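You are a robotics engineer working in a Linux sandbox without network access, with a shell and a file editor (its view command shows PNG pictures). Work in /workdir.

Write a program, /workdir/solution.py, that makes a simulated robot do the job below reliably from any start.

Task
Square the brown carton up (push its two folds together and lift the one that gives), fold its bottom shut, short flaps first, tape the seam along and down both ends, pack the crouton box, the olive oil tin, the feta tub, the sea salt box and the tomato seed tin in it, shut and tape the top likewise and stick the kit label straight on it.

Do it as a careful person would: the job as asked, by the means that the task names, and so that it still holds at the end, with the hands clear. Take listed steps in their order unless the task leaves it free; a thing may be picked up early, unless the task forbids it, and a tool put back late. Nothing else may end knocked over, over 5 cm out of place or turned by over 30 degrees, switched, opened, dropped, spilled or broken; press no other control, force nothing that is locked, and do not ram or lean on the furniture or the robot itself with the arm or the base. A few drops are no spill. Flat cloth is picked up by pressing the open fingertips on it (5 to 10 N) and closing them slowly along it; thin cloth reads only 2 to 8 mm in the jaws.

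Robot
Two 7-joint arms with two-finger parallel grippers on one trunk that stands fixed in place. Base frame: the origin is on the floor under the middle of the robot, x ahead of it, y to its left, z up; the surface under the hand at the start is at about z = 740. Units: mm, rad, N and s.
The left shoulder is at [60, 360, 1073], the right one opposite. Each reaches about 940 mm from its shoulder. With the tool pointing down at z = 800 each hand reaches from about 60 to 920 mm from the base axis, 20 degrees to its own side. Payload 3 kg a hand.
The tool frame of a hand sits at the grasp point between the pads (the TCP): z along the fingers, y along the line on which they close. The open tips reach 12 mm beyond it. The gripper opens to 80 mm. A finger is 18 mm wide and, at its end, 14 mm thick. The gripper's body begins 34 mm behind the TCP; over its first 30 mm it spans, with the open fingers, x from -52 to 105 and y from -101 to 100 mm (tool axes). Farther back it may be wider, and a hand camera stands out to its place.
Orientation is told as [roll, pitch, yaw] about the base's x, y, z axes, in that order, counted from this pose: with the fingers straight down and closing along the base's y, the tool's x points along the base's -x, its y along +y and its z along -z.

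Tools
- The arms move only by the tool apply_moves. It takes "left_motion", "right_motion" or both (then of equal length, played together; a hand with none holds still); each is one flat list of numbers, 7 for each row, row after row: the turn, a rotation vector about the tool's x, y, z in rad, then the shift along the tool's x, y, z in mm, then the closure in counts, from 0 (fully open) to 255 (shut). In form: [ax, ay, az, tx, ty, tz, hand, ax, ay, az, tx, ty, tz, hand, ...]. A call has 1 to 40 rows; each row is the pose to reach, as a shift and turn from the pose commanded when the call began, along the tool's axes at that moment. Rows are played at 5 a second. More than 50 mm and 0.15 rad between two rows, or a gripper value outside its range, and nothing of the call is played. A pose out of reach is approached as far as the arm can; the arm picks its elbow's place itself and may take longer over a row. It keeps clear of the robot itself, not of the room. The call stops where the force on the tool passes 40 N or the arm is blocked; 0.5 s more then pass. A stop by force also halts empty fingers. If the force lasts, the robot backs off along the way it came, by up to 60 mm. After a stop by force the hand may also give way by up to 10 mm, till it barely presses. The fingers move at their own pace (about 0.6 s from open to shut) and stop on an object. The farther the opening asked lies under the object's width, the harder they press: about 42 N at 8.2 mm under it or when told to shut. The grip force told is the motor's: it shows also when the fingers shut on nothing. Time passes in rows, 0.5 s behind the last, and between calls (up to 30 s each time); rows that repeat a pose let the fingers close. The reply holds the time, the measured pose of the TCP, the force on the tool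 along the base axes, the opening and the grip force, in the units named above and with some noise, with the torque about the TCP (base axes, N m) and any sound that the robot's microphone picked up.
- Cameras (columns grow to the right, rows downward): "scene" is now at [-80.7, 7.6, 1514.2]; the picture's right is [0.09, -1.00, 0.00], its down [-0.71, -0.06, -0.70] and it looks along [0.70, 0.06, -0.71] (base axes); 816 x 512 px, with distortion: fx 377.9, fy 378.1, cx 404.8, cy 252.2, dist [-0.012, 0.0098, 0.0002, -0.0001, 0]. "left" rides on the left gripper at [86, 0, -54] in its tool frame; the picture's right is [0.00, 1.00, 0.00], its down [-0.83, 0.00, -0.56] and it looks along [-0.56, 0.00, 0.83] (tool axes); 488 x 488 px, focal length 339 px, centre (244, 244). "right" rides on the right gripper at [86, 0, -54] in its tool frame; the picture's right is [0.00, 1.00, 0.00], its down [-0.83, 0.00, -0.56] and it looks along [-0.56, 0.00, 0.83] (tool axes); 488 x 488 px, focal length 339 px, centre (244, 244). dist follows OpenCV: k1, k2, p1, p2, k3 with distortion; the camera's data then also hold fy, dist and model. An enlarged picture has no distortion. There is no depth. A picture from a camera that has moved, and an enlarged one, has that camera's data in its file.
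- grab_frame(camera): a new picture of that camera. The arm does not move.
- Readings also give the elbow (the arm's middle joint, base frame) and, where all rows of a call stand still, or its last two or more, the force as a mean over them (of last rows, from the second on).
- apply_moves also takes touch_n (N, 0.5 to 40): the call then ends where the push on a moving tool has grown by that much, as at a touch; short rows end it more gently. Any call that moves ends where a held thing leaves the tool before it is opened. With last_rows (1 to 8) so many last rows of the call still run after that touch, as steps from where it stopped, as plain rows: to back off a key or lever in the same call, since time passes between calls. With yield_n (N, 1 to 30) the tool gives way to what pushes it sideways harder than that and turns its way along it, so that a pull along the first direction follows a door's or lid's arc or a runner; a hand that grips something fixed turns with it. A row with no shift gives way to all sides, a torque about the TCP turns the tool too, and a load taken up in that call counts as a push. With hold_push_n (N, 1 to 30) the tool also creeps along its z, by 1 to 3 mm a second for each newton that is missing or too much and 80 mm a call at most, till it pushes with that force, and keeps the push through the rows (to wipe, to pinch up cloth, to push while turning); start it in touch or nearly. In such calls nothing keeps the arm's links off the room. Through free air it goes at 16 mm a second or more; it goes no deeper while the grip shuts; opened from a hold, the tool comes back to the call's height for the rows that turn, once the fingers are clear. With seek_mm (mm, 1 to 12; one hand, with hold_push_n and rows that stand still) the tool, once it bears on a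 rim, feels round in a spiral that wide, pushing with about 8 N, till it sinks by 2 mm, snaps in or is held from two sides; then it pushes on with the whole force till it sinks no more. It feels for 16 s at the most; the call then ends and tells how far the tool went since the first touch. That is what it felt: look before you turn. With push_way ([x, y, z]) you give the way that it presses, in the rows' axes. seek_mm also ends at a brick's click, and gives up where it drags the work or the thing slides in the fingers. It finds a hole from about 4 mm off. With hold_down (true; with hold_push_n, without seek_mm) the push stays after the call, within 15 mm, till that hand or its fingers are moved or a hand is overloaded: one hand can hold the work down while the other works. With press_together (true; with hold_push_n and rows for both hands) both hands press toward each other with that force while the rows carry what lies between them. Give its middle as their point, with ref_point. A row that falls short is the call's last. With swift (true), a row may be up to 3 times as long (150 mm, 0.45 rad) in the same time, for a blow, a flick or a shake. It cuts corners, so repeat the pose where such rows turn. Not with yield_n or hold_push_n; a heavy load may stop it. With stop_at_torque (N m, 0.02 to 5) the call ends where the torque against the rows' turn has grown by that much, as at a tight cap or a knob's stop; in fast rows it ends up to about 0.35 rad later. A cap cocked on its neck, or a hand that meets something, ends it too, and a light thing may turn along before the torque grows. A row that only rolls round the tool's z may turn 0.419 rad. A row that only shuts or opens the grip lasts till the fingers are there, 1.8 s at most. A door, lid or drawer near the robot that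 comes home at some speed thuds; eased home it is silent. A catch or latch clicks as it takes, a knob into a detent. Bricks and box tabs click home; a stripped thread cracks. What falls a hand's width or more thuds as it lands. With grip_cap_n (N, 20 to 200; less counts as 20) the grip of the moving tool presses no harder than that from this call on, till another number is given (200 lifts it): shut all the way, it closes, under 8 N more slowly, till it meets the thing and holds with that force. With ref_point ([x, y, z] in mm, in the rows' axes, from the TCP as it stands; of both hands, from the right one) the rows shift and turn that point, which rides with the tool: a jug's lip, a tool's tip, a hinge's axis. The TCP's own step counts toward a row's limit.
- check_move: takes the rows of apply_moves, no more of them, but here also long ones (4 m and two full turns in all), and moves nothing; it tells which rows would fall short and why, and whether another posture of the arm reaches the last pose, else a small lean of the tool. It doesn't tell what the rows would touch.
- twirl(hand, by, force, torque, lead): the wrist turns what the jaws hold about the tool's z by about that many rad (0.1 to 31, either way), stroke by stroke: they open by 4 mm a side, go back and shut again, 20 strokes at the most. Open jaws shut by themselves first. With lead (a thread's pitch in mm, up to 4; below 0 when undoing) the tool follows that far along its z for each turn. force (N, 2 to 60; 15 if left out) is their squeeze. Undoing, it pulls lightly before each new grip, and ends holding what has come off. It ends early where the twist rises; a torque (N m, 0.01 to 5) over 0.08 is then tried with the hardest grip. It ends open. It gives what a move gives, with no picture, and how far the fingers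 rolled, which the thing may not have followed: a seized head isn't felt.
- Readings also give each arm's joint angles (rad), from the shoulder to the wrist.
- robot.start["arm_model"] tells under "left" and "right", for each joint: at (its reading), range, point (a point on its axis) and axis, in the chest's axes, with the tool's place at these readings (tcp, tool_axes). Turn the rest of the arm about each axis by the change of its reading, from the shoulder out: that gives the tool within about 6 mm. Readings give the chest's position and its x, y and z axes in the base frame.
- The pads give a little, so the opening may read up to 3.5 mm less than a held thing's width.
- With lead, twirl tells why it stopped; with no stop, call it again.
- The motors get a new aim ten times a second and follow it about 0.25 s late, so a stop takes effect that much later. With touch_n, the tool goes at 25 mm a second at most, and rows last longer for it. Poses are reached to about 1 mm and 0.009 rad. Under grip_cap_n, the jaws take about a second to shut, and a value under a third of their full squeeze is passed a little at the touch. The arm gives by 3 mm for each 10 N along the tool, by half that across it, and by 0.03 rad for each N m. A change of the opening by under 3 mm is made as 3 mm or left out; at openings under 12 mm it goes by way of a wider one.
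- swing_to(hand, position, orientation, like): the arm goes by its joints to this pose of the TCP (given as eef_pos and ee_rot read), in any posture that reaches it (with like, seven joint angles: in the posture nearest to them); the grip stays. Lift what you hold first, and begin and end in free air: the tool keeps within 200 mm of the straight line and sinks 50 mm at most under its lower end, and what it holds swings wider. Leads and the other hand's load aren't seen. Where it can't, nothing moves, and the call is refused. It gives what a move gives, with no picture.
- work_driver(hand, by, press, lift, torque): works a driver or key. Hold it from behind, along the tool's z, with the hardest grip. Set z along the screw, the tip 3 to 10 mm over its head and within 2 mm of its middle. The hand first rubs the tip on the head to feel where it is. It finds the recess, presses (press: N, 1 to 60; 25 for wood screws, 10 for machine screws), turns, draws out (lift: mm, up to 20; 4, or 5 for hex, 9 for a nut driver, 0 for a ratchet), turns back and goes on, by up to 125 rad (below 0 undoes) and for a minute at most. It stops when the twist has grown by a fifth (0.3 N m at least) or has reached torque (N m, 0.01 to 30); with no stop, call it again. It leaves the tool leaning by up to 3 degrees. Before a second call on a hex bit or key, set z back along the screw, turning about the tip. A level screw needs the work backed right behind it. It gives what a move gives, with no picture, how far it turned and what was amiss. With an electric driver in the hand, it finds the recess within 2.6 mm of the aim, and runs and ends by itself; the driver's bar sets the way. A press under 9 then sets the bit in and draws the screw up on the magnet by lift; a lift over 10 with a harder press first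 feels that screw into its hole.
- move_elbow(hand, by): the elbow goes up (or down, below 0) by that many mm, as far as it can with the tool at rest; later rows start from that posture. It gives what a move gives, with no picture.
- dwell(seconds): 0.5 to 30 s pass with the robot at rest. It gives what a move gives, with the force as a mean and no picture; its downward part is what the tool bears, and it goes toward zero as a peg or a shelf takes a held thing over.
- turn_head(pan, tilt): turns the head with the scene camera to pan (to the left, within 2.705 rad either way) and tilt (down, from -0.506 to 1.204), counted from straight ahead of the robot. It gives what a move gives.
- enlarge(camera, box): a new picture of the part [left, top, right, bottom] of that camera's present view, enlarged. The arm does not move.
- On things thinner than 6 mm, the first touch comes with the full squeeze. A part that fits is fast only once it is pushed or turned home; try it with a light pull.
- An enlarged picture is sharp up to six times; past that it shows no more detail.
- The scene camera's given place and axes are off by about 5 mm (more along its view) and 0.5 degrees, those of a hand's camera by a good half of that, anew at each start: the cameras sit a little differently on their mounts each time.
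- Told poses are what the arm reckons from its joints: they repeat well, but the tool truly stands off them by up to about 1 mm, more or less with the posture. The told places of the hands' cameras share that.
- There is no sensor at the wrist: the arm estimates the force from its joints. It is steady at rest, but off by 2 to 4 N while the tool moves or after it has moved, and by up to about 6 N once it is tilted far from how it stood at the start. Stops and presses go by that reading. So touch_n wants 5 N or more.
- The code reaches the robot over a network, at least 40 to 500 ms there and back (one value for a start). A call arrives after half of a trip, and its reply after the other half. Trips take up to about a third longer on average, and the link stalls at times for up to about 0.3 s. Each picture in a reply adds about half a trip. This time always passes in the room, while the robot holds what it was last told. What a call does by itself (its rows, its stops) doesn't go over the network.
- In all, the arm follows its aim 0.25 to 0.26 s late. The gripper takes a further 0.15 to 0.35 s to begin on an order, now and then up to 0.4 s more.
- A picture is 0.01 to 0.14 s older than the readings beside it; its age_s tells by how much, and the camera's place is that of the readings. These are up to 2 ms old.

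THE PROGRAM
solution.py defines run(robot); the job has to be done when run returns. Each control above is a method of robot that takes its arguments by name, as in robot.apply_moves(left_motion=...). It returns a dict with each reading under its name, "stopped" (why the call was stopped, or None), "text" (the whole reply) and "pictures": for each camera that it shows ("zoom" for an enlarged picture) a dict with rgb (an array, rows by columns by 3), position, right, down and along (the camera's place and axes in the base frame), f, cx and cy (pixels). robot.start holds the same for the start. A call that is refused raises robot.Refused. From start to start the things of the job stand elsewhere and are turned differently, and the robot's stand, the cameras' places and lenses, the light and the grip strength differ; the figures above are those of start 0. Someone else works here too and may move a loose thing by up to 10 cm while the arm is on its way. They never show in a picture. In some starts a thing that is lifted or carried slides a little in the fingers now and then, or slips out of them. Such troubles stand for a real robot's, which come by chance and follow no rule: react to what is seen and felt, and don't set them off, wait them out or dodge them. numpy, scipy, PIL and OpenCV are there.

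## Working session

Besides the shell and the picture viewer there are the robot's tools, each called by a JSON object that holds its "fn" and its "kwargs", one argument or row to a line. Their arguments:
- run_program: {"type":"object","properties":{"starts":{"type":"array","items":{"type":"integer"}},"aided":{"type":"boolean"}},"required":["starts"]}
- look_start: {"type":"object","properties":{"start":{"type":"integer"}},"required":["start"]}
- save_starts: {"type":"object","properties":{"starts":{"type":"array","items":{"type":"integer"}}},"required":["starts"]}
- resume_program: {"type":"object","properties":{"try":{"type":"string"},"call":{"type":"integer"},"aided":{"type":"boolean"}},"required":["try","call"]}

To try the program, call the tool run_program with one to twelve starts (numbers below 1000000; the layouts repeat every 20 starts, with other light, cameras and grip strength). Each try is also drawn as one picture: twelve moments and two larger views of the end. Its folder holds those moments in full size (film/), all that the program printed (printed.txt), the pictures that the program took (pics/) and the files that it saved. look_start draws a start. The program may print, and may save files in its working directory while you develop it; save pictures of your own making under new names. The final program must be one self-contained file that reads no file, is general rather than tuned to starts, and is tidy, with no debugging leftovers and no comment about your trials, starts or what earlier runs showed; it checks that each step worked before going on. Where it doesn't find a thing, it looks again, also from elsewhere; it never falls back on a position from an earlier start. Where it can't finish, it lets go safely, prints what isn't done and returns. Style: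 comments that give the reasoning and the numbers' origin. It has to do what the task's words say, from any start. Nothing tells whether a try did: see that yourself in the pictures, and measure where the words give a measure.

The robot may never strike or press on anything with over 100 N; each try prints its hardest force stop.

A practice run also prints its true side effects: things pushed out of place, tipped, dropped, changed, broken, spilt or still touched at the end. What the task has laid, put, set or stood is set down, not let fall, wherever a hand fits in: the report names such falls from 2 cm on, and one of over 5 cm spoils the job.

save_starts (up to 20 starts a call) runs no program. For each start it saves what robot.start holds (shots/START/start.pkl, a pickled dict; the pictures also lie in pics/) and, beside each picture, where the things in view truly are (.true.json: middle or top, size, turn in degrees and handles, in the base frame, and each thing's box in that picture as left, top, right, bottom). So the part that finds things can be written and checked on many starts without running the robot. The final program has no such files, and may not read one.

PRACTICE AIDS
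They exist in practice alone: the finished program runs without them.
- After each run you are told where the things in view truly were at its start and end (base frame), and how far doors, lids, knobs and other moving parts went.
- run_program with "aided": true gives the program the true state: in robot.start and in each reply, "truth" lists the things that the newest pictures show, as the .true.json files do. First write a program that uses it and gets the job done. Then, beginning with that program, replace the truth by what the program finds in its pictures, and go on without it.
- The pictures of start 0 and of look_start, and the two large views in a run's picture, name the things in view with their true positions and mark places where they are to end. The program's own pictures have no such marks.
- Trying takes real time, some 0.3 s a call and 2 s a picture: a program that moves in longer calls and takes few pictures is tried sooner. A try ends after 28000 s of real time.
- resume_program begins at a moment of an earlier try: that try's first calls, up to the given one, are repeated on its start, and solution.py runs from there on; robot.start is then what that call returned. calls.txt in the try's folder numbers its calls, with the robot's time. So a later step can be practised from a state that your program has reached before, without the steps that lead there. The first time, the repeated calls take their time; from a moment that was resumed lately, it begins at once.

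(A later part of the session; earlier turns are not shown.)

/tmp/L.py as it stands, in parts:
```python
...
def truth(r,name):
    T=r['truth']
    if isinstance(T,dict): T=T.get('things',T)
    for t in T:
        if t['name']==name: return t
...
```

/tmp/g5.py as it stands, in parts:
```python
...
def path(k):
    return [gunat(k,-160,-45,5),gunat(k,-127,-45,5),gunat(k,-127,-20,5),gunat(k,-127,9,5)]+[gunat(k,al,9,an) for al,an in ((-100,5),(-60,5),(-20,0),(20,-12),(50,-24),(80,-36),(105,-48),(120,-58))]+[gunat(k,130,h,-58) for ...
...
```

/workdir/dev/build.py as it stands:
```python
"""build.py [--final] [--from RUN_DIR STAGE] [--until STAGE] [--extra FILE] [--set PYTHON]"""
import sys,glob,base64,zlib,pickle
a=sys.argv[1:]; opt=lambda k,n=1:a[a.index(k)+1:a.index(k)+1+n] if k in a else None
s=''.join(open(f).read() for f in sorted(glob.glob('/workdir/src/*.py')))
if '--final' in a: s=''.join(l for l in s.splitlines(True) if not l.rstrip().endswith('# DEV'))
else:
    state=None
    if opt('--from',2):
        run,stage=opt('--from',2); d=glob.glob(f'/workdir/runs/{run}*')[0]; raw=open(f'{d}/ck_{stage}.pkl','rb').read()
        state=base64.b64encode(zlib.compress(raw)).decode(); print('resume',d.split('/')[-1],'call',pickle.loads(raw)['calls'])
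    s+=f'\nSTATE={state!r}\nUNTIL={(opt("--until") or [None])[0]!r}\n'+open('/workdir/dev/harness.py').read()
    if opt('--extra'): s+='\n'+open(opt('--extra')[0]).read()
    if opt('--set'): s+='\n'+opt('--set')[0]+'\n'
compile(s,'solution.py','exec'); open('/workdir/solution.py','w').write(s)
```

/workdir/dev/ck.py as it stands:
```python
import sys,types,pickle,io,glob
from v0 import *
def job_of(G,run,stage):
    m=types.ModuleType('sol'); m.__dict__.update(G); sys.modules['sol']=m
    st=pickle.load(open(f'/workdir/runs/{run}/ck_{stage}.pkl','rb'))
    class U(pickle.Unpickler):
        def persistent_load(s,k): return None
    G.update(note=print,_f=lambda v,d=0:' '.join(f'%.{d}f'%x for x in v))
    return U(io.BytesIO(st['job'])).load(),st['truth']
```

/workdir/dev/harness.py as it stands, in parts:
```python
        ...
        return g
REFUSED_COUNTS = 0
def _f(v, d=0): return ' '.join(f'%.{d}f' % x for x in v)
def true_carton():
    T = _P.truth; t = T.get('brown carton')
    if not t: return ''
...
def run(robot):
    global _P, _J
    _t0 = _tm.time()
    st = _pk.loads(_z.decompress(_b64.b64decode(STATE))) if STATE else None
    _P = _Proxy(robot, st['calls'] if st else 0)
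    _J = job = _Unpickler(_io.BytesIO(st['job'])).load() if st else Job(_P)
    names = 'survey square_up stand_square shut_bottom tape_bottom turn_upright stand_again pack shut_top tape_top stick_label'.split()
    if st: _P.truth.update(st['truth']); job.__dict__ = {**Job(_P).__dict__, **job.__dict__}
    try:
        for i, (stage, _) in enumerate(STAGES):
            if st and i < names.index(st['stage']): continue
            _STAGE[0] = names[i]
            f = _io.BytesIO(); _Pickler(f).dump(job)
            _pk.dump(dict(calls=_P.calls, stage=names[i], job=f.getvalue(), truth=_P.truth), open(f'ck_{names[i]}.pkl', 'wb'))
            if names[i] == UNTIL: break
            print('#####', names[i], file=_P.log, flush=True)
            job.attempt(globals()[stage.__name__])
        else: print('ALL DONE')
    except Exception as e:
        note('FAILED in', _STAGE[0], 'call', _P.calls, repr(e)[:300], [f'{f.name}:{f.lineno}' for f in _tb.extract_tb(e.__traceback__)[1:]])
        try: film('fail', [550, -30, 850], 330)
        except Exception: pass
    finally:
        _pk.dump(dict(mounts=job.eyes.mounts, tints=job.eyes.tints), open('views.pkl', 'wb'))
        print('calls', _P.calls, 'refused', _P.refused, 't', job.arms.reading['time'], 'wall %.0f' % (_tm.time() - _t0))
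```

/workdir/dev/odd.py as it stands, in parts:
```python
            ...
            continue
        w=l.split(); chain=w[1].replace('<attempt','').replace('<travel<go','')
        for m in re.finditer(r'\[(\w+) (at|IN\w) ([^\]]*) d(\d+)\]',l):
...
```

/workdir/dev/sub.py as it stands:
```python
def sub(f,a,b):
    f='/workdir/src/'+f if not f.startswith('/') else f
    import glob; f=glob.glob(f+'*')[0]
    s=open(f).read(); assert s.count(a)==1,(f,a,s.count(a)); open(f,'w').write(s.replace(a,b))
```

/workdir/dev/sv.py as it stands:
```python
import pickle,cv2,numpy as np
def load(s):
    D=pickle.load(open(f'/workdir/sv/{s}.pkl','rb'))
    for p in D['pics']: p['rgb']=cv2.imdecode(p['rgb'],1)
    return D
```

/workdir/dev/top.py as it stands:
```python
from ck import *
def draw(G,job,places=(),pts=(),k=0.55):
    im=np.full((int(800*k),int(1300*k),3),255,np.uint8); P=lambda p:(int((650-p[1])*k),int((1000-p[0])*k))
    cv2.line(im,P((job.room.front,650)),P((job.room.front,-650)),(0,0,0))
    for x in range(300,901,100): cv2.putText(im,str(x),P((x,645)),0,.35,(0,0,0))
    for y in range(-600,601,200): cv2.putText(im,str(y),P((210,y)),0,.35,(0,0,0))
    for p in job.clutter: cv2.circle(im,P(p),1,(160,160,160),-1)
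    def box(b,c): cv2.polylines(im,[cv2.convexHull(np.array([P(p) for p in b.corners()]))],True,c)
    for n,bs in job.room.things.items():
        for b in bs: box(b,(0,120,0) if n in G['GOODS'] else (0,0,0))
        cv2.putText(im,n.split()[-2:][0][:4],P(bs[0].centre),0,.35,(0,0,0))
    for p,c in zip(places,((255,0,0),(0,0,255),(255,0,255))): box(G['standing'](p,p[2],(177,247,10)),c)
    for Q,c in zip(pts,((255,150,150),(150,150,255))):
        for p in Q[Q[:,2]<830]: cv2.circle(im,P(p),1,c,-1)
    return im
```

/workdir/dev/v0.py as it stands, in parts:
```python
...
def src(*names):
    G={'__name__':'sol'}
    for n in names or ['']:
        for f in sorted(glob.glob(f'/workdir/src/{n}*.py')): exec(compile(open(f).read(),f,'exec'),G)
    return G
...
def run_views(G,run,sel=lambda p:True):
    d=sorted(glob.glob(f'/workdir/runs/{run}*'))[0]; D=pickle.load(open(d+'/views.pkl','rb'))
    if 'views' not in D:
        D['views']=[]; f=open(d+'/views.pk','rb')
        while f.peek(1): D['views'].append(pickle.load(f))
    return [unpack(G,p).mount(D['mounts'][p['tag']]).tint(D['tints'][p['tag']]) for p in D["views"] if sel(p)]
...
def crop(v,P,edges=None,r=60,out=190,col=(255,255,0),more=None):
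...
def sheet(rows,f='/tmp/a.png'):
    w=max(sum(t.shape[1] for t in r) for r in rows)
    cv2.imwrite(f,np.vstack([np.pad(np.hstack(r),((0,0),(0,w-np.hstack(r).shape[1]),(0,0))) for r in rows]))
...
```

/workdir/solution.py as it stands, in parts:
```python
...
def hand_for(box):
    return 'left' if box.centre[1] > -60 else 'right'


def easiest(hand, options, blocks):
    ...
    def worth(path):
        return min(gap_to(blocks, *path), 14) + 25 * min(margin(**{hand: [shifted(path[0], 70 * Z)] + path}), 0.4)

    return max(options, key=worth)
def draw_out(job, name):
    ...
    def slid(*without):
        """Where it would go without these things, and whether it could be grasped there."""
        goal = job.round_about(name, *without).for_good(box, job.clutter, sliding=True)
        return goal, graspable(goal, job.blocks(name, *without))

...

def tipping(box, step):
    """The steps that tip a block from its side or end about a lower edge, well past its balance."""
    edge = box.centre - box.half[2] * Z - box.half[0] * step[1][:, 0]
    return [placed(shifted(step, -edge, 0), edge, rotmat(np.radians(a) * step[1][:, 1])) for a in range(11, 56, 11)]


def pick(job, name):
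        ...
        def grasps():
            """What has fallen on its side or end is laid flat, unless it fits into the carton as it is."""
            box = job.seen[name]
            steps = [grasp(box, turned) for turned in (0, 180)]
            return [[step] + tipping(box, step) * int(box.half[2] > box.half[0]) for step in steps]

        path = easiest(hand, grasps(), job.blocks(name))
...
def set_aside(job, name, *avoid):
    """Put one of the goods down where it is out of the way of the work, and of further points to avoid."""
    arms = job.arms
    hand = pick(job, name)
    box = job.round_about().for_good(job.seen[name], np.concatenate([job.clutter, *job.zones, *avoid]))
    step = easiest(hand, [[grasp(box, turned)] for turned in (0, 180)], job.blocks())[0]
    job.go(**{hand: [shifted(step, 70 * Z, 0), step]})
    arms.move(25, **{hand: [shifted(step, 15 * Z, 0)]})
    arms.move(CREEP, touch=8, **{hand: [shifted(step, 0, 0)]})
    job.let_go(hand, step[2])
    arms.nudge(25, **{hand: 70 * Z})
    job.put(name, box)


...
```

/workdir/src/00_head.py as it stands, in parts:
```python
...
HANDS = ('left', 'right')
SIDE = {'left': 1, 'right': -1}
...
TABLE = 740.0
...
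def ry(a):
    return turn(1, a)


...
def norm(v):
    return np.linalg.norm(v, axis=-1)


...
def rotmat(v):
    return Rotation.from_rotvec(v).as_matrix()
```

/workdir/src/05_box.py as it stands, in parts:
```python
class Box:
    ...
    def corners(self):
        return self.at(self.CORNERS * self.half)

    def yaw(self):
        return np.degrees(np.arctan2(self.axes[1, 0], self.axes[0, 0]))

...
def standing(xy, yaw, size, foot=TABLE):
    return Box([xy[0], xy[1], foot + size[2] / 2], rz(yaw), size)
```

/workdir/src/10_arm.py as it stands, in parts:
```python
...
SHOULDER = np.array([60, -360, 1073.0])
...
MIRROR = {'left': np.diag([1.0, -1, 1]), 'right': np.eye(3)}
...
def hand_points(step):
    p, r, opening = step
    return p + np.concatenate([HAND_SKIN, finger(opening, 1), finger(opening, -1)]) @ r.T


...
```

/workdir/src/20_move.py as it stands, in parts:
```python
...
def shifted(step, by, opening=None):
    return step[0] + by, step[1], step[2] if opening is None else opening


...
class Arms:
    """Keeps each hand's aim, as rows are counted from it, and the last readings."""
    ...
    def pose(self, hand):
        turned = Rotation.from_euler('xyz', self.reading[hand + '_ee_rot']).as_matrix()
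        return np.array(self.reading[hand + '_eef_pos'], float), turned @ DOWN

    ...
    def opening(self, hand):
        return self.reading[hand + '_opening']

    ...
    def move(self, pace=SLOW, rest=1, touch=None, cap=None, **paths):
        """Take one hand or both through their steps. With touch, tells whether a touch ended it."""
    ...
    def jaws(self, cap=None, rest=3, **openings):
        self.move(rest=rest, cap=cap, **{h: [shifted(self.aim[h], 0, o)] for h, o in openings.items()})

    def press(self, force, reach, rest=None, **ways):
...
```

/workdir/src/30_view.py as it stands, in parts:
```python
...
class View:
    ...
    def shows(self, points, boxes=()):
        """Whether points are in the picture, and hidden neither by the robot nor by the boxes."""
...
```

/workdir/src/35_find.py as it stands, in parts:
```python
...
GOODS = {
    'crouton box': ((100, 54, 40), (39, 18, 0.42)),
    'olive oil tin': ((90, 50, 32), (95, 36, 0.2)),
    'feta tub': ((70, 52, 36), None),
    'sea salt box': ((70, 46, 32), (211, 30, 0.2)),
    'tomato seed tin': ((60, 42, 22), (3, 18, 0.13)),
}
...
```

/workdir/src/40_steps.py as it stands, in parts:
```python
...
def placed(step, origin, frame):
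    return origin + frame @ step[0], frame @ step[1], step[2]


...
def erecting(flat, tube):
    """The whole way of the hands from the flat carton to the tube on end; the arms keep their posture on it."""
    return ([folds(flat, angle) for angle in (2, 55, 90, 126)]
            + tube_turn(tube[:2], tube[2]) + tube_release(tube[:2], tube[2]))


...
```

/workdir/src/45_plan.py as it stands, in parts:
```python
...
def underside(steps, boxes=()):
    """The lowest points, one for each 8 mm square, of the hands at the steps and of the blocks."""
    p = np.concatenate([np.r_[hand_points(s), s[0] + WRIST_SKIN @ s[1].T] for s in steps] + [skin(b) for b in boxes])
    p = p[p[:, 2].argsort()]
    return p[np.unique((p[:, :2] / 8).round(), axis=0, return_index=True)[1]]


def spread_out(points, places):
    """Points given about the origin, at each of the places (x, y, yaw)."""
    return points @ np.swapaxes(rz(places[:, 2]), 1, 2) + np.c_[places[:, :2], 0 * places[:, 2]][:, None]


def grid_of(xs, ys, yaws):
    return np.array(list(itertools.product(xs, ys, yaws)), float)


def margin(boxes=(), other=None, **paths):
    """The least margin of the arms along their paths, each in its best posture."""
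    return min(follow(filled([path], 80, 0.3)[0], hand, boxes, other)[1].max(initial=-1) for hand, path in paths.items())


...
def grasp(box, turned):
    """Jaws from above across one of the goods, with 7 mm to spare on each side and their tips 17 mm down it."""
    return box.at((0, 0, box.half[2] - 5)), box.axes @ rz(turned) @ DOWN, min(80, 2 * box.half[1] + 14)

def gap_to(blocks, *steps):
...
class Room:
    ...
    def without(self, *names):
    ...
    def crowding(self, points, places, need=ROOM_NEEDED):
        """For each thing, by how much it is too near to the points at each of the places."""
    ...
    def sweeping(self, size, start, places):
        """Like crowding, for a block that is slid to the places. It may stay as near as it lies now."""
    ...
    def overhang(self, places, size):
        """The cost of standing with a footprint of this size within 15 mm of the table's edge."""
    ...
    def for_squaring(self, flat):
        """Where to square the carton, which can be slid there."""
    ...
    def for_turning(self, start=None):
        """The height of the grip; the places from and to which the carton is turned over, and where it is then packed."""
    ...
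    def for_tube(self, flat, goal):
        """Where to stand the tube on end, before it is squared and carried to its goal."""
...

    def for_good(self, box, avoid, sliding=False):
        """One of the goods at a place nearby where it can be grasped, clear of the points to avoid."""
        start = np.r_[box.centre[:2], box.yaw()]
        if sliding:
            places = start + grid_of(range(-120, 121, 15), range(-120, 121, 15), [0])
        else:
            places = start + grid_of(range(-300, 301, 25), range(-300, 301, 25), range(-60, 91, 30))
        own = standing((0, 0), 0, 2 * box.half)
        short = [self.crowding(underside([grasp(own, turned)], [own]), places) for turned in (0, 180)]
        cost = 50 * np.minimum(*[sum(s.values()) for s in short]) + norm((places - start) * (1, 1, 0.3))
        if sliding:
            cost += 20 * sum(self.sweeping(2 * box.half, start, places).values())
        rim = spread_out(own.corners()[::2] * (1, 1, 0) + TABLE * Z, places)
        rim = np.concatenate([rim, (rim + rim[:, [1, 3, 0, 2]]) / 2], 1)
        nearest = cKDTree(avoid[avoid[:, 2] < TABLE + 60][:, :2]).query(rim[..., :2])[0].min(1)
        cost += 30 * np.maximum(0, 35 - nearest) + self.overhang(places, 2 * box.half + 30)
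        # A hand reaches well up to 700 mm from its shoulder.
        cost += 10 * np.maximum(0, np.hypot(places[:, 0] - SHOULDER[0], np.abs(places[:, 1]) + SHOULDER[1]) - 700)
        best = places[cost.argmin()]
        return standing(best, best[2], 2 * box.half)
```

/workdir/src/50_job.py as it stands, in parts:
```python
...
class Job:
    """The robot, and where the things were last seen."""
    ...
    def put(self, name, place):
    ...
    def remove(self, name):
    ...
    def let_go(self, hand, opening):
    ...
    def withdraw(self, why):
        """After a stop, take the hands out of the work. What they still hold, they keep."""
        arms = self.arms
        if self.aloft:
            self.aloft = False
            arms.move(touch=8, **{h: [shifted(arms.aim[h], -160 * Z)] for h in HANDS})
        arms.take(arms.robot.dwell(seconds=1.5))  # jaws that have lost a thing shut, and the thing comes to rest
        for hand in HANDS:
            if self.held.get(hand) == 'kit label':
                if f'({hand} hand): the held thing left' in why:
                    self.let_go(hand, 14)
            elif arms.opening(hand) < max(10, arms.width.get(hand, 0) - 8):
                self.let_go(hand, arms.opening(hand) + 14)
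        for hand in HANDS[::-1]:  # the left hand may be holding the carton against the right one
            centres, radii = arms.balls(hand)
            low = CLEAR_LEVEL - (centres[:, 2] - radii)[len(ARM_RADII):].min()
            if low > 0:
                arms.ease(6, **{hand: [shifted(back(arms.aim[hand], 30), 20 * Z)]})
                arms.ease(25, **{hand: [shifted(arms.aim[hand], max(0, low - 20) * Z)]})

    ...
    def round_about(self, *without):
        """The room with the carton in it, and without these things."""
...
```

View /tmp/a.png

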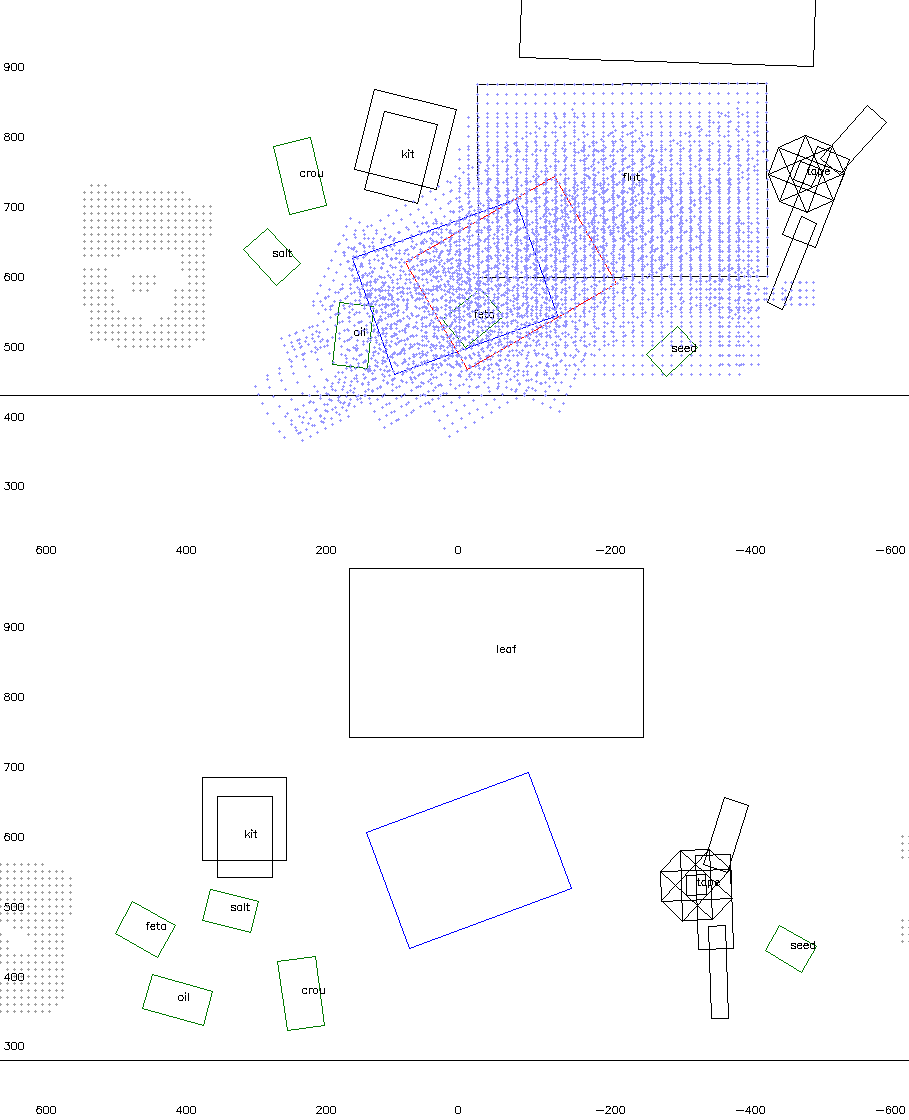

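```bash
cd /workdir; cat > /tmp/e.py <<'E'
from sub import sub
import re
s=open('src/45_plan.py').read()
i=s.index('    def for_good(')
s=s[:i]+'''    def for_good(self, box, hand, clutter, zones=(), sliding=False):
        """One of the goods at a place where the hand can grasp it, clear of the clutter and of the zones."""
        start = np.r_[box.centre[:2], box.yaw()]
        if sliding:
            places = start + grid_of(range(-120, 121, 15), range(-120, 121, 15), [0])
        else:
            places = grid_of(np.arange(self.front + 60, 850, 25), SIDE[hand] * np.arange(-100, 580, 25),
                             start[2] + np.arange(-60, 91, 30))
        own = standing((0, 0), 0, 2 * box.half)
        short = [self.crowding(underside([grasp(own, turned)], [own]), places) for turned in (0, 180)]
        cost = 50 * np.minimum(*[sum(s.values()) for s in short]) + norm((places - start) * (1, 1, 0.3))
        if sliding:
            cost += 20 * sum(self.sweeping(2 * box.half, start, places).values())
        rim = spread_out(own.corners()[::2], places)
        rim = np.concatenate([rim, (rim + rim[:, [1, 3, 0, 2]]) / 2], 1)[..., :2]
        taken = np.concatenate([clutter, *zones])
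        cost += 100 * np.maximum(0, 35 - cKDTree(taken[taken[:, 2] < TABLE + 60][:, :2]).query(rim)[0].min(1))
        # The clutter may be tall enough to meet the hand, which reaches well from 300 to 700 mm from its shoulder.
        cost += 4 * np.maximum(0, 130 - cKDTree(clutter[:, :2]).query(places[:, :2])[0])
        cost += 10 * np.maximum(0, np.abs(norm(places[:, :2] - (MIRROR[hand] @ SHOULDER)[:2]) - 500) - 200)
        best = places[(cost + self.overhang(places, 2 * box.half + 30)).argmin()]
        return standing(best, best[2], 2 * box.half)
'''
open('src/45_plan.py','w').write(s)
sub('55_',"job.round_about(name, *without).for_good(box, job.clutter, sliding=True)","job.round_about(name, *without).for_good(box, hand, job.clutter, sliding=True)")
sub('55_',"for_good(job.seen[name], np.concatenate([job.clutter, *job.zones, *avoid]))","for_good(job.seen[name], hand, job.clutter, [*job.zones, *avoid])")
sub('55_','''        return min(gap_to(blocks, *path), 14) + 25 * min(margin(**{hand: [shifted(path[0], 70 * Z)] + path}), 0.4)
''','''        freedom = margin(blocks, **{hand: [shifted(path[0], 70 * Z)] + path})
        return min(gap_to(blocks, *path), 14) + np.interp(freedom, (-1, 0, 0.4), (-150, 0, 10))
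''')
sub('55_','''def tipping(box, step):
    """The steps that tip a block from its side or end about a lower edge, well past its balance."""
    edge = box.centre - box.half[2] * Z - box.half[0] * step[1][:, 0]
    return [placed(shifted(step, -edge, 0), edge, rotmat(np.radians(a) * step[1][:, 1])) for a in range(11, 56, 11)]
''','''def tipping(box, step):
    """A grasp that leans one way, and the steps that tip the block the other way, well past its balance."""
    edge = box.centre - box.half[2] * Z - box.half[0] * step[1][:, 0]
    step = step[0], step[1] @ ry(-22), step[2]
    return [step] + [placed(shifted(step, -edge, 0), edge, rotmat(np.radians(a) * step[1][:, 1])) for a in range(11, 56, 11)]
''')
sub('55_','''            steps = [grasp(box, turned) for turned in (0, 180)]
            return [[step] + tipping(box, step) * int(box.half[2] > box.half[0]) for step in steps]
''','''            return [tipping(box, step) if box.half[2] > box.half[0] else [step] for step in (grasp(box, 0), grasp(box, 180))]
''')
E
./py /tmp/e.py; cat > /tmp/t.py <<'E'
from top import *
G=src(); globals().update(G)
job,T=job_of(G,'084_start50','square_up'); G['_f']=_f=lambda v,d=0:' '.join(f'%.{d}f'%x for x in v)
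flat, room = job.seen['flat carton'], job.room.without('flat carton')
sq=room.for_squaring(flat); room = room.without(*sq.hinder)
_, before, landing, packing = room.for_turning()
tube = room.without(*before.hinder, *landing.hinder, *packing.hinder).for_tube(sq.place, before.place)
Z_=[c.zone for c in (sq,tube,before,landing,packing)]
for n in ('olive oil tin','feta tub','tomato seed tin'):
    t=time.time(); job.remove(n); b=job.round_about().for_good(job.seen[n],hand_for(job.seen[n]),job.clutter,Z_); job.put(n,b); print(n,b.centre,b.yaw(),time.time()-t)
box=standing((405,-478),91,(22,60,42))
for t in (0,180):
    p=tipping(box,grasp(box,t)); print([ (_f(s[0]),_f(s[1][:,2],2),round(hand_points(s)[:,2].min()-740)) for s in p[::5]], margin(right=p))
E
./py /tmp/t.py; grep -n "# packed" runs/084_start22/log.txt; dev/lg 084_start23 1 700 230 | grep -B3 -A2 "passed its limit" | head -20
```

```text
olive oil tin [770.54827852 325.         756.        ] 53.85046371401891 0.08510065078735352
feta tub [595.54827852 275.         758.        ] 129.38780054609606 0.07899880409240723
tomato seed tin [ 520.54827852 -500.          751.        ] -167.17076690015176 0.17629623413085938
[('405 -478 777', '-0.01 0.37 -0.93', 23), ('404 -443 770', '0.01 -0.54 -0.84', 15)] 0.3541893365986053
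[('405 -478 777', '0.01 -0.37 -0.93', 23), ('406 -513 770', '-0.01 0.54 -0.84', 15)] -0.12785180078122266
402:# packed crouton box 28 89 765 -0 40 true 28 90 767 -179 0
447:# packed olive oil tin 26 -91 761 0 32 true 27 -92 763 0 0
475:# packed feta tub False true 78 469 758 20 0
517:# packed feta tub 24 4 763 0 36 true 25 1 762 1 0
568:# packed sea salt box 28 0 797 0 32 true 28 -1 796 0 0
595:# packed tomato seed tin False true -314 -373 761 -19 90
391 jaws<pick<put_in t752 l:340 504 837 F -1 -1 1 o64 r:379 -540 1100 F 1 2 -1 o80
393 pick<put_in t755 l:340 503 791 F 0 -1 -1 o64 r:379 -540 1100 F 0 1 -1 o80
394 pick<put_in t757 l:340 503 767 F 0 1 2 o64 r:379 -540 1100 F 0 2 -1 o80
395 jaws<pick<put_in t758 l:340 503 767 F 0 -0 1 o50 r:379 -540 1100 F 1 0 -2 o80 STOP stopped in row 1 (left hand): the force on the tool passed its limit at 68 N (the readings are from after the 
# AGAIN put_in stopped in row 1 (left hand): the force on the tool passed its limit at 68 N (the readings ['put_in:2423', 'pick:1949', 'jaws:449', 'move:445']
396 withdraw t760 l:340 503 767 F 0 -0 1 o50 r:379 -540 1100 F 1 0 -2 o80
397 ease<withdraw t763 l:340 503 816 F -0 -1 -1 o50 r:379 -540 1100 F 1 0 -2 o80 [oil at 340 503 806 y75 t0 d50]
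```

```bash
cd /workdir; dev/lg 084_start23 388 425 250 l | cut -c1-200; grep -h "passed its limit" runs/08[0-4]*/log.txt | grep -v AGAIN | sed -E 's/<attempt//g; s/ t[0-9.]+ .*limit at/ /' | cut -c1-90
```

```text
388 swing<go<pick<put_in t748 l:570 207 962 F -0 0 0 o80
389 swing<go<pick<put_in t750 l:339 505 837 F -1 -1 2 o80
390 go<pick<put_in t751 l:340 504 837 F -1 -1 1 o64
391 jaws<pick<put_in t752 l:340 504 837 F -1 -1 1 o64
393 pick<put_in t755 l:340 503 791 F 0 -1 -1 o64
394 pick<put_in t757 l:340 503 767 F 0 1 2 o64
395 jaws<pick<put_in t758 l:340 503 767 F 0 -0 1 o50 STOP stopped in row 1 (left hand): the force on the tool passed its limit at 68 N (the readings are from after the 
# AGAIN put_in stopped in row 1 (left hand): the force on the tool passed its limit at 68 N (the readings ['put_in:2423', 'pick:1949', 'jaws:449', 'move:445']
396 withdraw t760 l:340 503 767 F 0 -0 1 o50
397 ease<withdraw t763 l:340 503 816 F -0 -1 -1 o50 [oil at 340 503 806 y75 t0 d50]
398 ease<withdraw t766 l:340 504 1078 F -2 -1 -0 o50 [oil at 340 504 1067 y75 t0 d261]
399 swing<go<pick<put_in t769 l:340 503 837 F 0 -0 -1 o50 [oil at 340 503 827 y75 t1 d240]
400 go<pick<put_in t770 l:340 503 837 F 0 -0 1 o64 [oil at 341 503 756 y77 t0 d71]
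401 jaws<pick<put_in t771 l:340 503 837 F 0 0 1 o64
403 pick<put_in t773 l:341 503 791 F 0 -1 1 o64
404 pick<put_in t775 l:341 503 767 F -1 -1 1 o64
405 jaws<pick<put_in t778 l:341 503 767 F -0 -1 2 o50
406 pick<put_in t779 l:340 503 787 F -1 -2 -1 o50 [oil INl -1 -0 11 y77 t0]
407 ease<lift<pick<put_in t781 l:340 503 910 F -1 -2 -1 o50 [oil INl -0 -0 18 y77 t0 d7]
408 swing<go<come_to_carton<lower_in<put_in t783 l:409 350 879 F 0 0 -0 o50
409 swing<go<come_to_carton<lower_in<put_in t786 l:496 205 1004 F -1 -1 -2 o50
410 swing<go<come_to_carton<lower_in<put_in t788 l:614 11 1010 F 0 -0 -1 o50
411 go<come_to_carton<lower_in<put_in t789 l:614 10 1010 F -0 -1 -1 o50
# carton 591 -0 24.6 0.1 -0 1 1 -0 False q0.65
414 lower_in<put_in t792 l:614 12 920 F -0 -1 1 o50
415 lower_in<put_in t798 l:622 -6 793 F -1 -1 1 o50
416 lower_in<put_in t800 l:623 -7 784 F 0 0 -1 o50
# lowered level 784.0 622.8 -6.8 783.9 0 -0 -1 1.0 0.8 -0.4 1.8 0.7 0.6 0.5
417 jaws<let_go<lower_in<put_in t803 l:623 -7 784 F 0 0 -0 o62 [oil at 624 -10 762 y25 t6]
418 push_to_end<settle<put_in t804 l:614 11 819 F 0 -1 2 o62
419 jaws<push_to_end<settle<put_in t807 l:614 12 819 F 0 -2 1 o0
420 push_to_end<settle<put_in t808 l:604 35 799 F -1 -1 1 o0
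421 push_to_end<settle<put_in t810 l:604 35 784 F -1 0 0 o0
422 push_to_end<settle<put_in t814 l:619 1 784 F 0 0 -0 o80 [oil at 653 -71 763 y25 t0 d68]
423 push_to_end<settle<put_in t816 l:614 12 789 F -2 -0 -0 o60
424 settle<put_in t819 l:614 12 1010 F -0 -1 0 o60
425 swing<go<see_packed<settle<put_in t821 l:628 -21 1010 F -1 0 0 o60
340 move<turn_upright  44 N (the readings are from after the  [brown at 569 55 792 y-65 t9
409 move<turn_upright  43 N (the readings are from after the 
683 move<jaws<take_label<lay_label<stick_label  45 N (the readings are from after the  [ki
707 move<jaws<take_label<lay_label<stick_label  40 N (the readings are from after the  [ki
395 move<jaws<pick<put_in<pack  68 N (the readings are from after the 
362 move<drag<draw_out<pick<set_aside<clear_for<turn_upright  40 N (the readings are from 
```

```bash
cd /workdir; cat > /tmp/e.py <<'E'
from sub import sub
sub('20_','''        self.move(rest=rest, cap=cap, **{h: [shifted(self.aim[h], 0, o)] for h, o in openings.items()})
''','''        for last in (False, True):  # the jolt of jaws that meet a thing can stop the call
            try:
                return self.move(rest=rest, cap=cap, **{h: [shifted(self.aim[h], 0, o)] for h, o in openings.items()})
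            except Stopped as why:
                if last or 'passed its limit' not in str(why):
                    raise
''')
sub('50_','''            elif arms.opening(hand) < max(10, arms.width.get(hand, 0) - 8):
                self.let_go(hand, arms.opening(hand) + 14)
''','''            elif arms.aim[hand][2] == 0 and arms.opening(hand) < arms.width.get(hand, 90) - 8:
                self.let_go(hand, min(80, arms.opening(hand) + 14))
''')
s=open('dev/harness.py').read()
s=s.replace('''    if st: _P.truth.update(st['truth']); job.__dict__ = {**Job(_P).__dict__, **job.__dict__}
''','''    if st: _P.truth = {**st['truth'], **_P.truth}; job.__dict__ = {**Job(_P).__dict__, **job.__dict__}
    if MID:
        _P.calls = MID; job.arms = job.eyes.arms = Arms(_P)
        job.arms.aim = {h: (*job.arms.pose(h), round(job.arms.opening(h))) for h in HANDS}
        prepare(job)
''').replace("REFUSED_COUNTS = 0\n","REFUSED_COUNTS = 0\nMID = 0\ndef prepare(job): pass\n")
open('dev/harness.py','w').write(s)
E
./py /tmp/e.py; cat > x/mid22.py <<'E'
MID = 519
def prepare(job):
    for n in GOODS: job.remove(n)
    for n, xy, foot in (('crouton box', (28, 89), 745), ('olive oil tin', (26, -91), 745), ('feta tub', (24, 4), 745), ('sea salt box', (28, 0), 781)):
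        job.packed[n] = standing(xy, 0, GOODS[n][0], foot)
E
./py dev/build.py --from 084_start22 pack --until shut_top --extra x/mid22.py
```

```text
resume 084_start22 call 324
```

{"fn": "resume_program", "kwargs": {
  "try": "084_start22",
  "call": 519,
  "aided": true
}}

```text
start 22: the program ran to its end; ended at 1138 s after 137 calls; force stops 1, the hardest at 40 N; side effects: kit feta was dropped, not set down; kit seeds was dropped, not set down; feta tub was let fall 7 cm into its place; tomato seed tin was let fall 6 cm into its place; picture: runs/088_start22/film.png
truly, at the start (base frame, mm): brown carton middle [469.0, 55.0, 742.0], turned -90.0 degrees; crouton box middle [381.0, 219.0, 760.0], turned -172.0 degrees; brown carton inside top [424.0, 55.0, 828.0], turned -90.0 degrees; olive oil tin middle [372.0, 395.0, 756.0], turned -105.0 degrees; feta tub middle [470.0, 442.0, 758.0], turned 61.0 degrees; sea salt box middle [500.0, 321.0, 756.0], turned -105.0 degrees; tomato seed tin middle [444.0, -480.0, 751.0], turned -121.0 degrees; kit label middle [604.0, 300.0, 815.0], turned -90.0 degrees; label feeder middle [630.0, 300.0, 777.0], turned -90.0 degrees; brown carton back wall middle [469.0, -115.0, 752.0], turned to 178.0 degrees (shut 90.0, open 0.0); brown carton back top flap middle [563.0, -115.0, 752.0], turned to 0.0 degrees (shut 90.0, open 0.0); brown carton back bottom flap middle [375.0, -115.0, 752.0], turned to 0.0 degrees (shut 90.0, open 0.0); brown carton right bottom flap middle [379.0, -150.0, 745.0], turned to -0.0 degrees (shut 90.0, open 0.0); brown carton left wall middle [469.0, 90.0, 749.0], turned to 2.0 degrees (shut 90.0, open 0.0); brown carton front top flap middle [563.0, 55.0, 742.0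], turned to 0.0 degrees (shut 90.0, open 0.0); brown carton front bottom flap middle [375.0, 55.0, 742.0], turned to 0.0 degrees (shut 90.0, open 0.0)
truly, at the end (base frame, mm): brown carton middle [651.0, 11.0, 792.0], turned -70.0 degrees; crouton box middle [566.0, 74.0, 767.0], turned -159.0 degrees; olive oil tin middle [628.0, -97.0, 763.0], turned 20.0 degrees; feta tub middle [471.0, 453.0, 758.0], turned 70.0 degrees; sea salt box middle [456.0, 324.0, 756.0], turned -103.0 degrees; kit label middle [604.0, 300.0, 815.0], turned -90.0 degrees; brown carton back top flap middle [489.0, -49.0, 886.0], turned to 0.9 degrees (shut 90.0, open 0.0); brown carton left top flap middle [528.0, 95.0, 882.0], turned to 0.2 degrees (shut 90.0, open 0.0); brown carton back wall middle [489.0, -50.0, 792.0], turned to 90.1 degrees (shut 90.0, open 0.0); brown carton right top flap middle [612.0, -134.0, 882.0], turned to 0.0 degrees (shut 90.0, open 0.0); brown carton left wall middle [528.0, 95.0, 792.0], turned to 89.9 degrees (shut 90.0, open 0.0); green tape gun middle [501.0, -353.0, 769.0], turned 2.0 degrees; brown carton right wall middle [612.0, -134.0, 792.0], turned to 89.9 degrees (shut 90.0, open 0.0); brown carton left bottom flap middle [543.0, 54.0, 746.0], turned to 89.9 degrees (shut 90.0, open 0.0); brown carton back bottom flap middle [529.0, -35.0, 742.0], turned to 90.1 degrees (shut 90.0, open 0.0); brown carton front top flap middle [652.0, 11.0, 886.0], turned to -0.1 degrees (shut 90.0, open 0.0)
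truly, parts that move: brown carton back wall turns from 90 (shut) to 0 (open) degrees: 178 at the start, 45 to 178 on the way, 90.1 at the end; brown carton back top flap turns from 90 (shut) to 0 (open) degrees: 0 at the start, 0 to 3.5 on the way, 0.9 at the end; brown carton back bottom flap turns from 90 (shut) to 0 (open) degrees: 0 at the start, -0.1 to 90.3 on the way, 90.1 at the end; brown carton right bottom flap turns from 90 (shut) to 0 (open) degrees: -0 at the start, -0.2 to 101.6 on the way, 89.9 at the end; brown carton left wall turns from 90 (shut) to 0 (open) degrees: 2 at the start, 2 to 135 on the way, 89.9 at the end; brown carton front top flap turns from 90 (shut) to 0 (open) degrees: 0 at the start, -1.7 to 0.8 on the way, -0.1 at the end; brown carton front bottom flap turns from 90 (shut) to 0 (open) degrees: 0 at the start, 0 to 90.3 on the way, 90.1 at the end; brown carton left bottom flap turns from 90 (shut) to 0 (open) degrees: 0 at the start, -0.2 to 99.7 on the way, 89.9 at the end
FAILED in pack call 655 Unfinished('cannot find the tomato seed tin') ['attempt:1737', 'pack:2450', 'attempt:1737', 'put_in:2436', 'pick:1941', 'find_again:1786', 'search:1779']
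calls 656 refused 0 t 1128.7 wall 251
```

```bash
cd /workdir; dev/lg 088_start22 519 600 200 r | grep -vE "swing<|^[0-9]+ go<" | head -50
```

```text
524 see_packed<put_in t922 r:584 22 1010 F -1 -0 -0 o80
# carton 571 -20 20.2 -0.1 1 1 1 0 False q0.62
# packed tomato seed tin False true -280 -376 761 148 90
527 ease<lift<find_again<pick<put_in t924 r:583 21 1030 F -2 1 -1 o80
542 jaws<pick<put_in t945 r:438 -470 847 F -1 2 1 o74
544 pick<put_in t947 r:438 -468 801 F -2 0 0 o74
545 pick<put_in t948 r:438 -468 777 F -2 2 -1 o74
546 jaws<pick<put_in t951 r:438 -468 778 F -2 1 -0 o60
547 pick<put_in t955 r:446 -435 774 F -5 -4 13 o60 [seed at 444 -448 766 y168 t144 d22]
548 jaws<pick<put_in t958 r:446 -434 775 F -1 -0 -1 o74 [seed at 446 -435 751 y179 t180 d20]
549 nudge<pick<put_in t959 r:446 -434 840 F -2 1 -2 o74
550 ease<lift<find_again<pick<put_in t961 r:446 -435 1030 F -2 -0 -2 o74
564 drag<draw_out<pick<put_in t979 r:447 -436 788 F -2 1 1 o12
565 drag<draw_out<pick<put_in t981 r:447 -435 778 F -1 0 -1 o12
566 press<drag<draw_out<pick<put_in t982 r:447 -435 776 F -1 0 -0 o12
567 press<drag<draw_out<pick<put_in t983 r:446 -435 776 F -0 1 -0 o12
568 press<drag<draw_out<pick<put_in t984 r:447 -435 776 F -1 1 5 o12
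569 drag<draw_out<pick<put_in t986 r:447 -509 775 F -2 4 5 o12 [seed at 446 -508 751 y179 t180 d73]
570 nudge<drag<draw_out<pick<put_in t988 r:447 -510 785 F -2 1 -3 o12
571 nudge<drag<draw_out<pick<put_in t989 r:446 -510 876 F -2 0 -1 o12
575 jaws<pick<put_in t995 r:446 -509 827 F -2 0 0 o55
577 pick<put_in t997 r:447 -509 781 F -4 -0 -1 o55
578 pick<put_in t999 r:447 -510 758 F -3 0 -1 o55
579 jaws<pick<put_in t1001 r:447 -509 758 F -4 1 -1 o42
580 pick<put_in t1002 r:447 -510 777 F -2 1 -2 o42 [seed INr -1 0 6 y179 t180]
581 ease<lift<pick<put_in t1003 r:447 -510 910 F -1 1 -1 o42 [seed INr -1 -0 10 y179 t179 d4]
# carton 571 -20 20.2 -0.1 1 1 1 0 False q0.59
589 lower_in<put_in t1015 r:596 -10 920 F -1 2 -1 o41 [seed INr -2 1 18 y20 t178 d4]
590 lower_in<put_in t1019 r:595 -11 840 F -3 1 0 o41
591 lower_in<put_in t1021 r:595 -11 831 F -2 0 -0 o41
# lowered level 830.5 595.4 -10.7 830.6 -2 1 -0 0.6 0.6 -0.0 1.9 0.0 0.7 0.2
592 jaws<let_go<lower_in<put_in t1023 r:595 -11 831 F -2 0 0 o54 [seed at 596 -10 755 y20 t180]
593 settle<put_in t1025 r:595 -11 1010 F -1 1 -2 o54
597 see_packed<settle<put_in t1029 r:582 22 1010 F -1 1 -2 o80
# carton 571 -20 20.2 -0.1 1 1 1 0 False q0.62
# packed tomato seed tin False true 27 0 755 0 180
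# AGAIN put_in the tomato seed tin is not in the carton ['put_in:2437', 'settle:2430']
600 withdraw t1033 r:582 22 1010 F -1 1 -2 o80
```

```bash
cd /workdir; for f in runs/0[678]*/log.txt; do grep -E "^[0-9]+ .*left the tool" $f | sed -E "s/<attempt//g; s/ F [-0-9 ]+o/ o/g; s/STOP stopped in row ([0-9]+) \((l|r)[a-z ]*\).*measured one/row\1\2/; s/^/$(basename $(dirname $f)) /; s/move<//" | cut -c1-230; done; ls runs | grep -E "^0[678]" | wc -l
```

```text
070_start1 164 swing<travel<go<come_to_carton<lay_tape<tape<tape_bottom t325.0 l:505 139 1088 o80 r:636 -343 1035 o0 heard: thud STOP stopped (right hand): the held thing left the tool; the commanded pose is now the measured one [
075_start5 499 nudge<take_gun<tape<tape_top t1089.7 l:517 267 1004 o80 r:597 -287 804 o0 row4r [tape INr 15 -16 46 -70 2 6 y6 t0]
076_start1 386 ease<lift<pick<put_in<pack t818.8 l:516 469 910 o41 r:380 -540 1100 o80 heard: thud row4l [salt at 516 452 756 y134 t0]
076_start1 664 swing<travel<go<put_gun_back<tape<tape_top t1402.9 l:378 540 1100 o80 r:441 -305 883 o0 STOP stopped (right hand): the held thing left the tool; the commanded pose is now the measured one [brown at 662 -13 792 y-66 
076_start5 141 nudge<take_gun<lay_tape<tape<tape_bottom t324.4 l:515 228 1088 o80 r:596 -288 883 o0 row5r [tape at 643 -289 769 y3 t0]
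076_start9 180 nudge<take_gun<lay_tape<tape<tape_bottom t332.0 l:525 256 1088 o80 r:514 -255 804 o0 row4r [tape INr 15 -17 46 -70 2 6 y25 t0]
076_start9 577 nudge<take_gun<lay_tape<tape<tape_top t1049.3 l:527 299 1003 o80 r:515 -254 878 o0 row4r [tape at 526 -254 769 y24 t0]
077_start15 169 swing<travel<go<come_to_carton<lay_tape<tape<tape_bottom t339.7 l:466 115 1088 o80 r:643 -272 1015 o0 heard: thud STOP stopped (right hand): the held thing left the tool; the commanded pose is now the measured one
081_start22 386 pick<put_in<pack t696.6 l:371 395 787 o42 r:380 -540 1100 o80 row3l
081_start27 421 swing<travel<go<come_to_carton<lower_in<put_in<pack t751.2 l:632 472 922 o36 r:380 -542 1099 o80 heard: thud STOP stopped (left hand): the held thing left the tool; the commanded pose is now the measured one [feta 
081_start30 233 swing<travel<go<come_to_carton<lay_tape<tape t415.6 l:622 99 1089 o80 r:695 -193 1184 o0 heard: thud STOP stopped (right hand): the held thing left the tool; the commanded pose is now the measured one [brown at 470
081_start39 456 ease<lift<pick<put_in<pack t825.5 l:475 464 910 o32 r:380 -540 1101 o80 row4l [salt at 475 464 756 y-102 t0]
081_start39 515 pick<put_in<pack t914.2 l:380 540 1100 o80 r:441 -364 776 o37 row3r
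082_start25 606 put_gun_back<tape t1009.6 l:380 540 1100 o80 r:597 -288 813 o0 row4r [tape INr 5 -14 51 -78 10 11 y9 t1 d56]
082_start28 655 put_gun_back<tape t1063.1 l:381 540 1100 o80 r:560 -405 813 o0 row4r [tape INr 22 10 59 -61 29 20 y-5 t0 d71]
084_start22 406 ease<lift<pick<put_in<pack t736.8 l:471 443 911 o44 r:381 -540 1100 o79 row4l [feta at 481 447 758 y40 t0]
084_start22 515 ease<lift<pick<put_in<pack t910.0 l:380 539 1100 o80 r:443 -480 910 o34 heard: thud row4r [seed at 408 -478 764 y4 t87]
084_start23 170 nudge<take_gun<lay_tape<tape t338.8 l:523 176 1088 o80 r:527 -335 883 o0 heard: thud row5r [tape at 576 -357 771 y-13 t2]
084_start53 183 lay_tape<tape t335.7 l:512 52 946 o64 r:649 -209 1057 o0 heard: thud row8r
103
```

```bash
cd /workdir; cat > /tmp/t.py <<'E'
from v0 import *
G=src(); globals().update(G)
rows=[]
for run,c in (('084_start53',193),('077_start15',169),('076_start1',664),('081_start30',233),('070_start1',164)):
    try: V=run_views(G,run,lambda p:p['call']>c)
    except Exception as e: print(run,repr(e)); continue
    if not V: print(run,'none'); continue
    t=V[-1].info['truth']['green tape gun']; print(run,len(V),{k:t[k] for k in t if k in('centre','yaw','tilt','handles','size')})
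    P=np.array(t['centre'],float)
    W=[v for v in V if v.shows(P[None])[0]]
    W=sorted(W,key=lambda v:-v.f/norm(v.eye-P))
    print([(v.camera,v.info['call']) for v in W])
    rows.append([crop(v,P,r=175,out=260) for v in W[:5]])
sheet(rows)
E
./py /tmp/t.py
```

```text
084_start53 15 {'centre': [750.0, -384.0, 789.0], 'size': [307.0, 125.0, 58.0], 'yaw': 127.0, 'tilt': 90, 'handles': [[806.0, -458.0, 772.0]]}
[('right', 229), ('right', 213), ('scene', 198), ('scene', 199), ('right', 221), ('right', 207), ('right', 201)]
077_start15 15 {'centre': [854.0, -261.0, 767.0], 'size': [307.0, 125.0, 58.0], 'yaw': -68.0, 'tilt': 176, 'handles': [[835.0, -168.0, 761.0]]}
[('right', 211), ('scene', 180), ('scene', 181), ('right', 195)]
076_start1 15 {'centre': [473.0, -179.0, 789.0], 'size': [307.0, 125.0, 58.0], 'yaw': -32.0, 'tilt': 90, 'handles': [[394.0, -129.0, 772.0]]}
[('scene', 675), ('scene', 676), ('right', 714), ('right', 706)]
081_start30 5 {'centre': [835.0, -325.0, 769.0], 'size': [307.0, 125.0, 58.0], 'yaw': 102.0, 'tilt': 0, 'handles': [[872.0, -412.0, 769.0]]}
[('scene', 243), ('scene', 244), ('right', 246)]
070_start1 none
```

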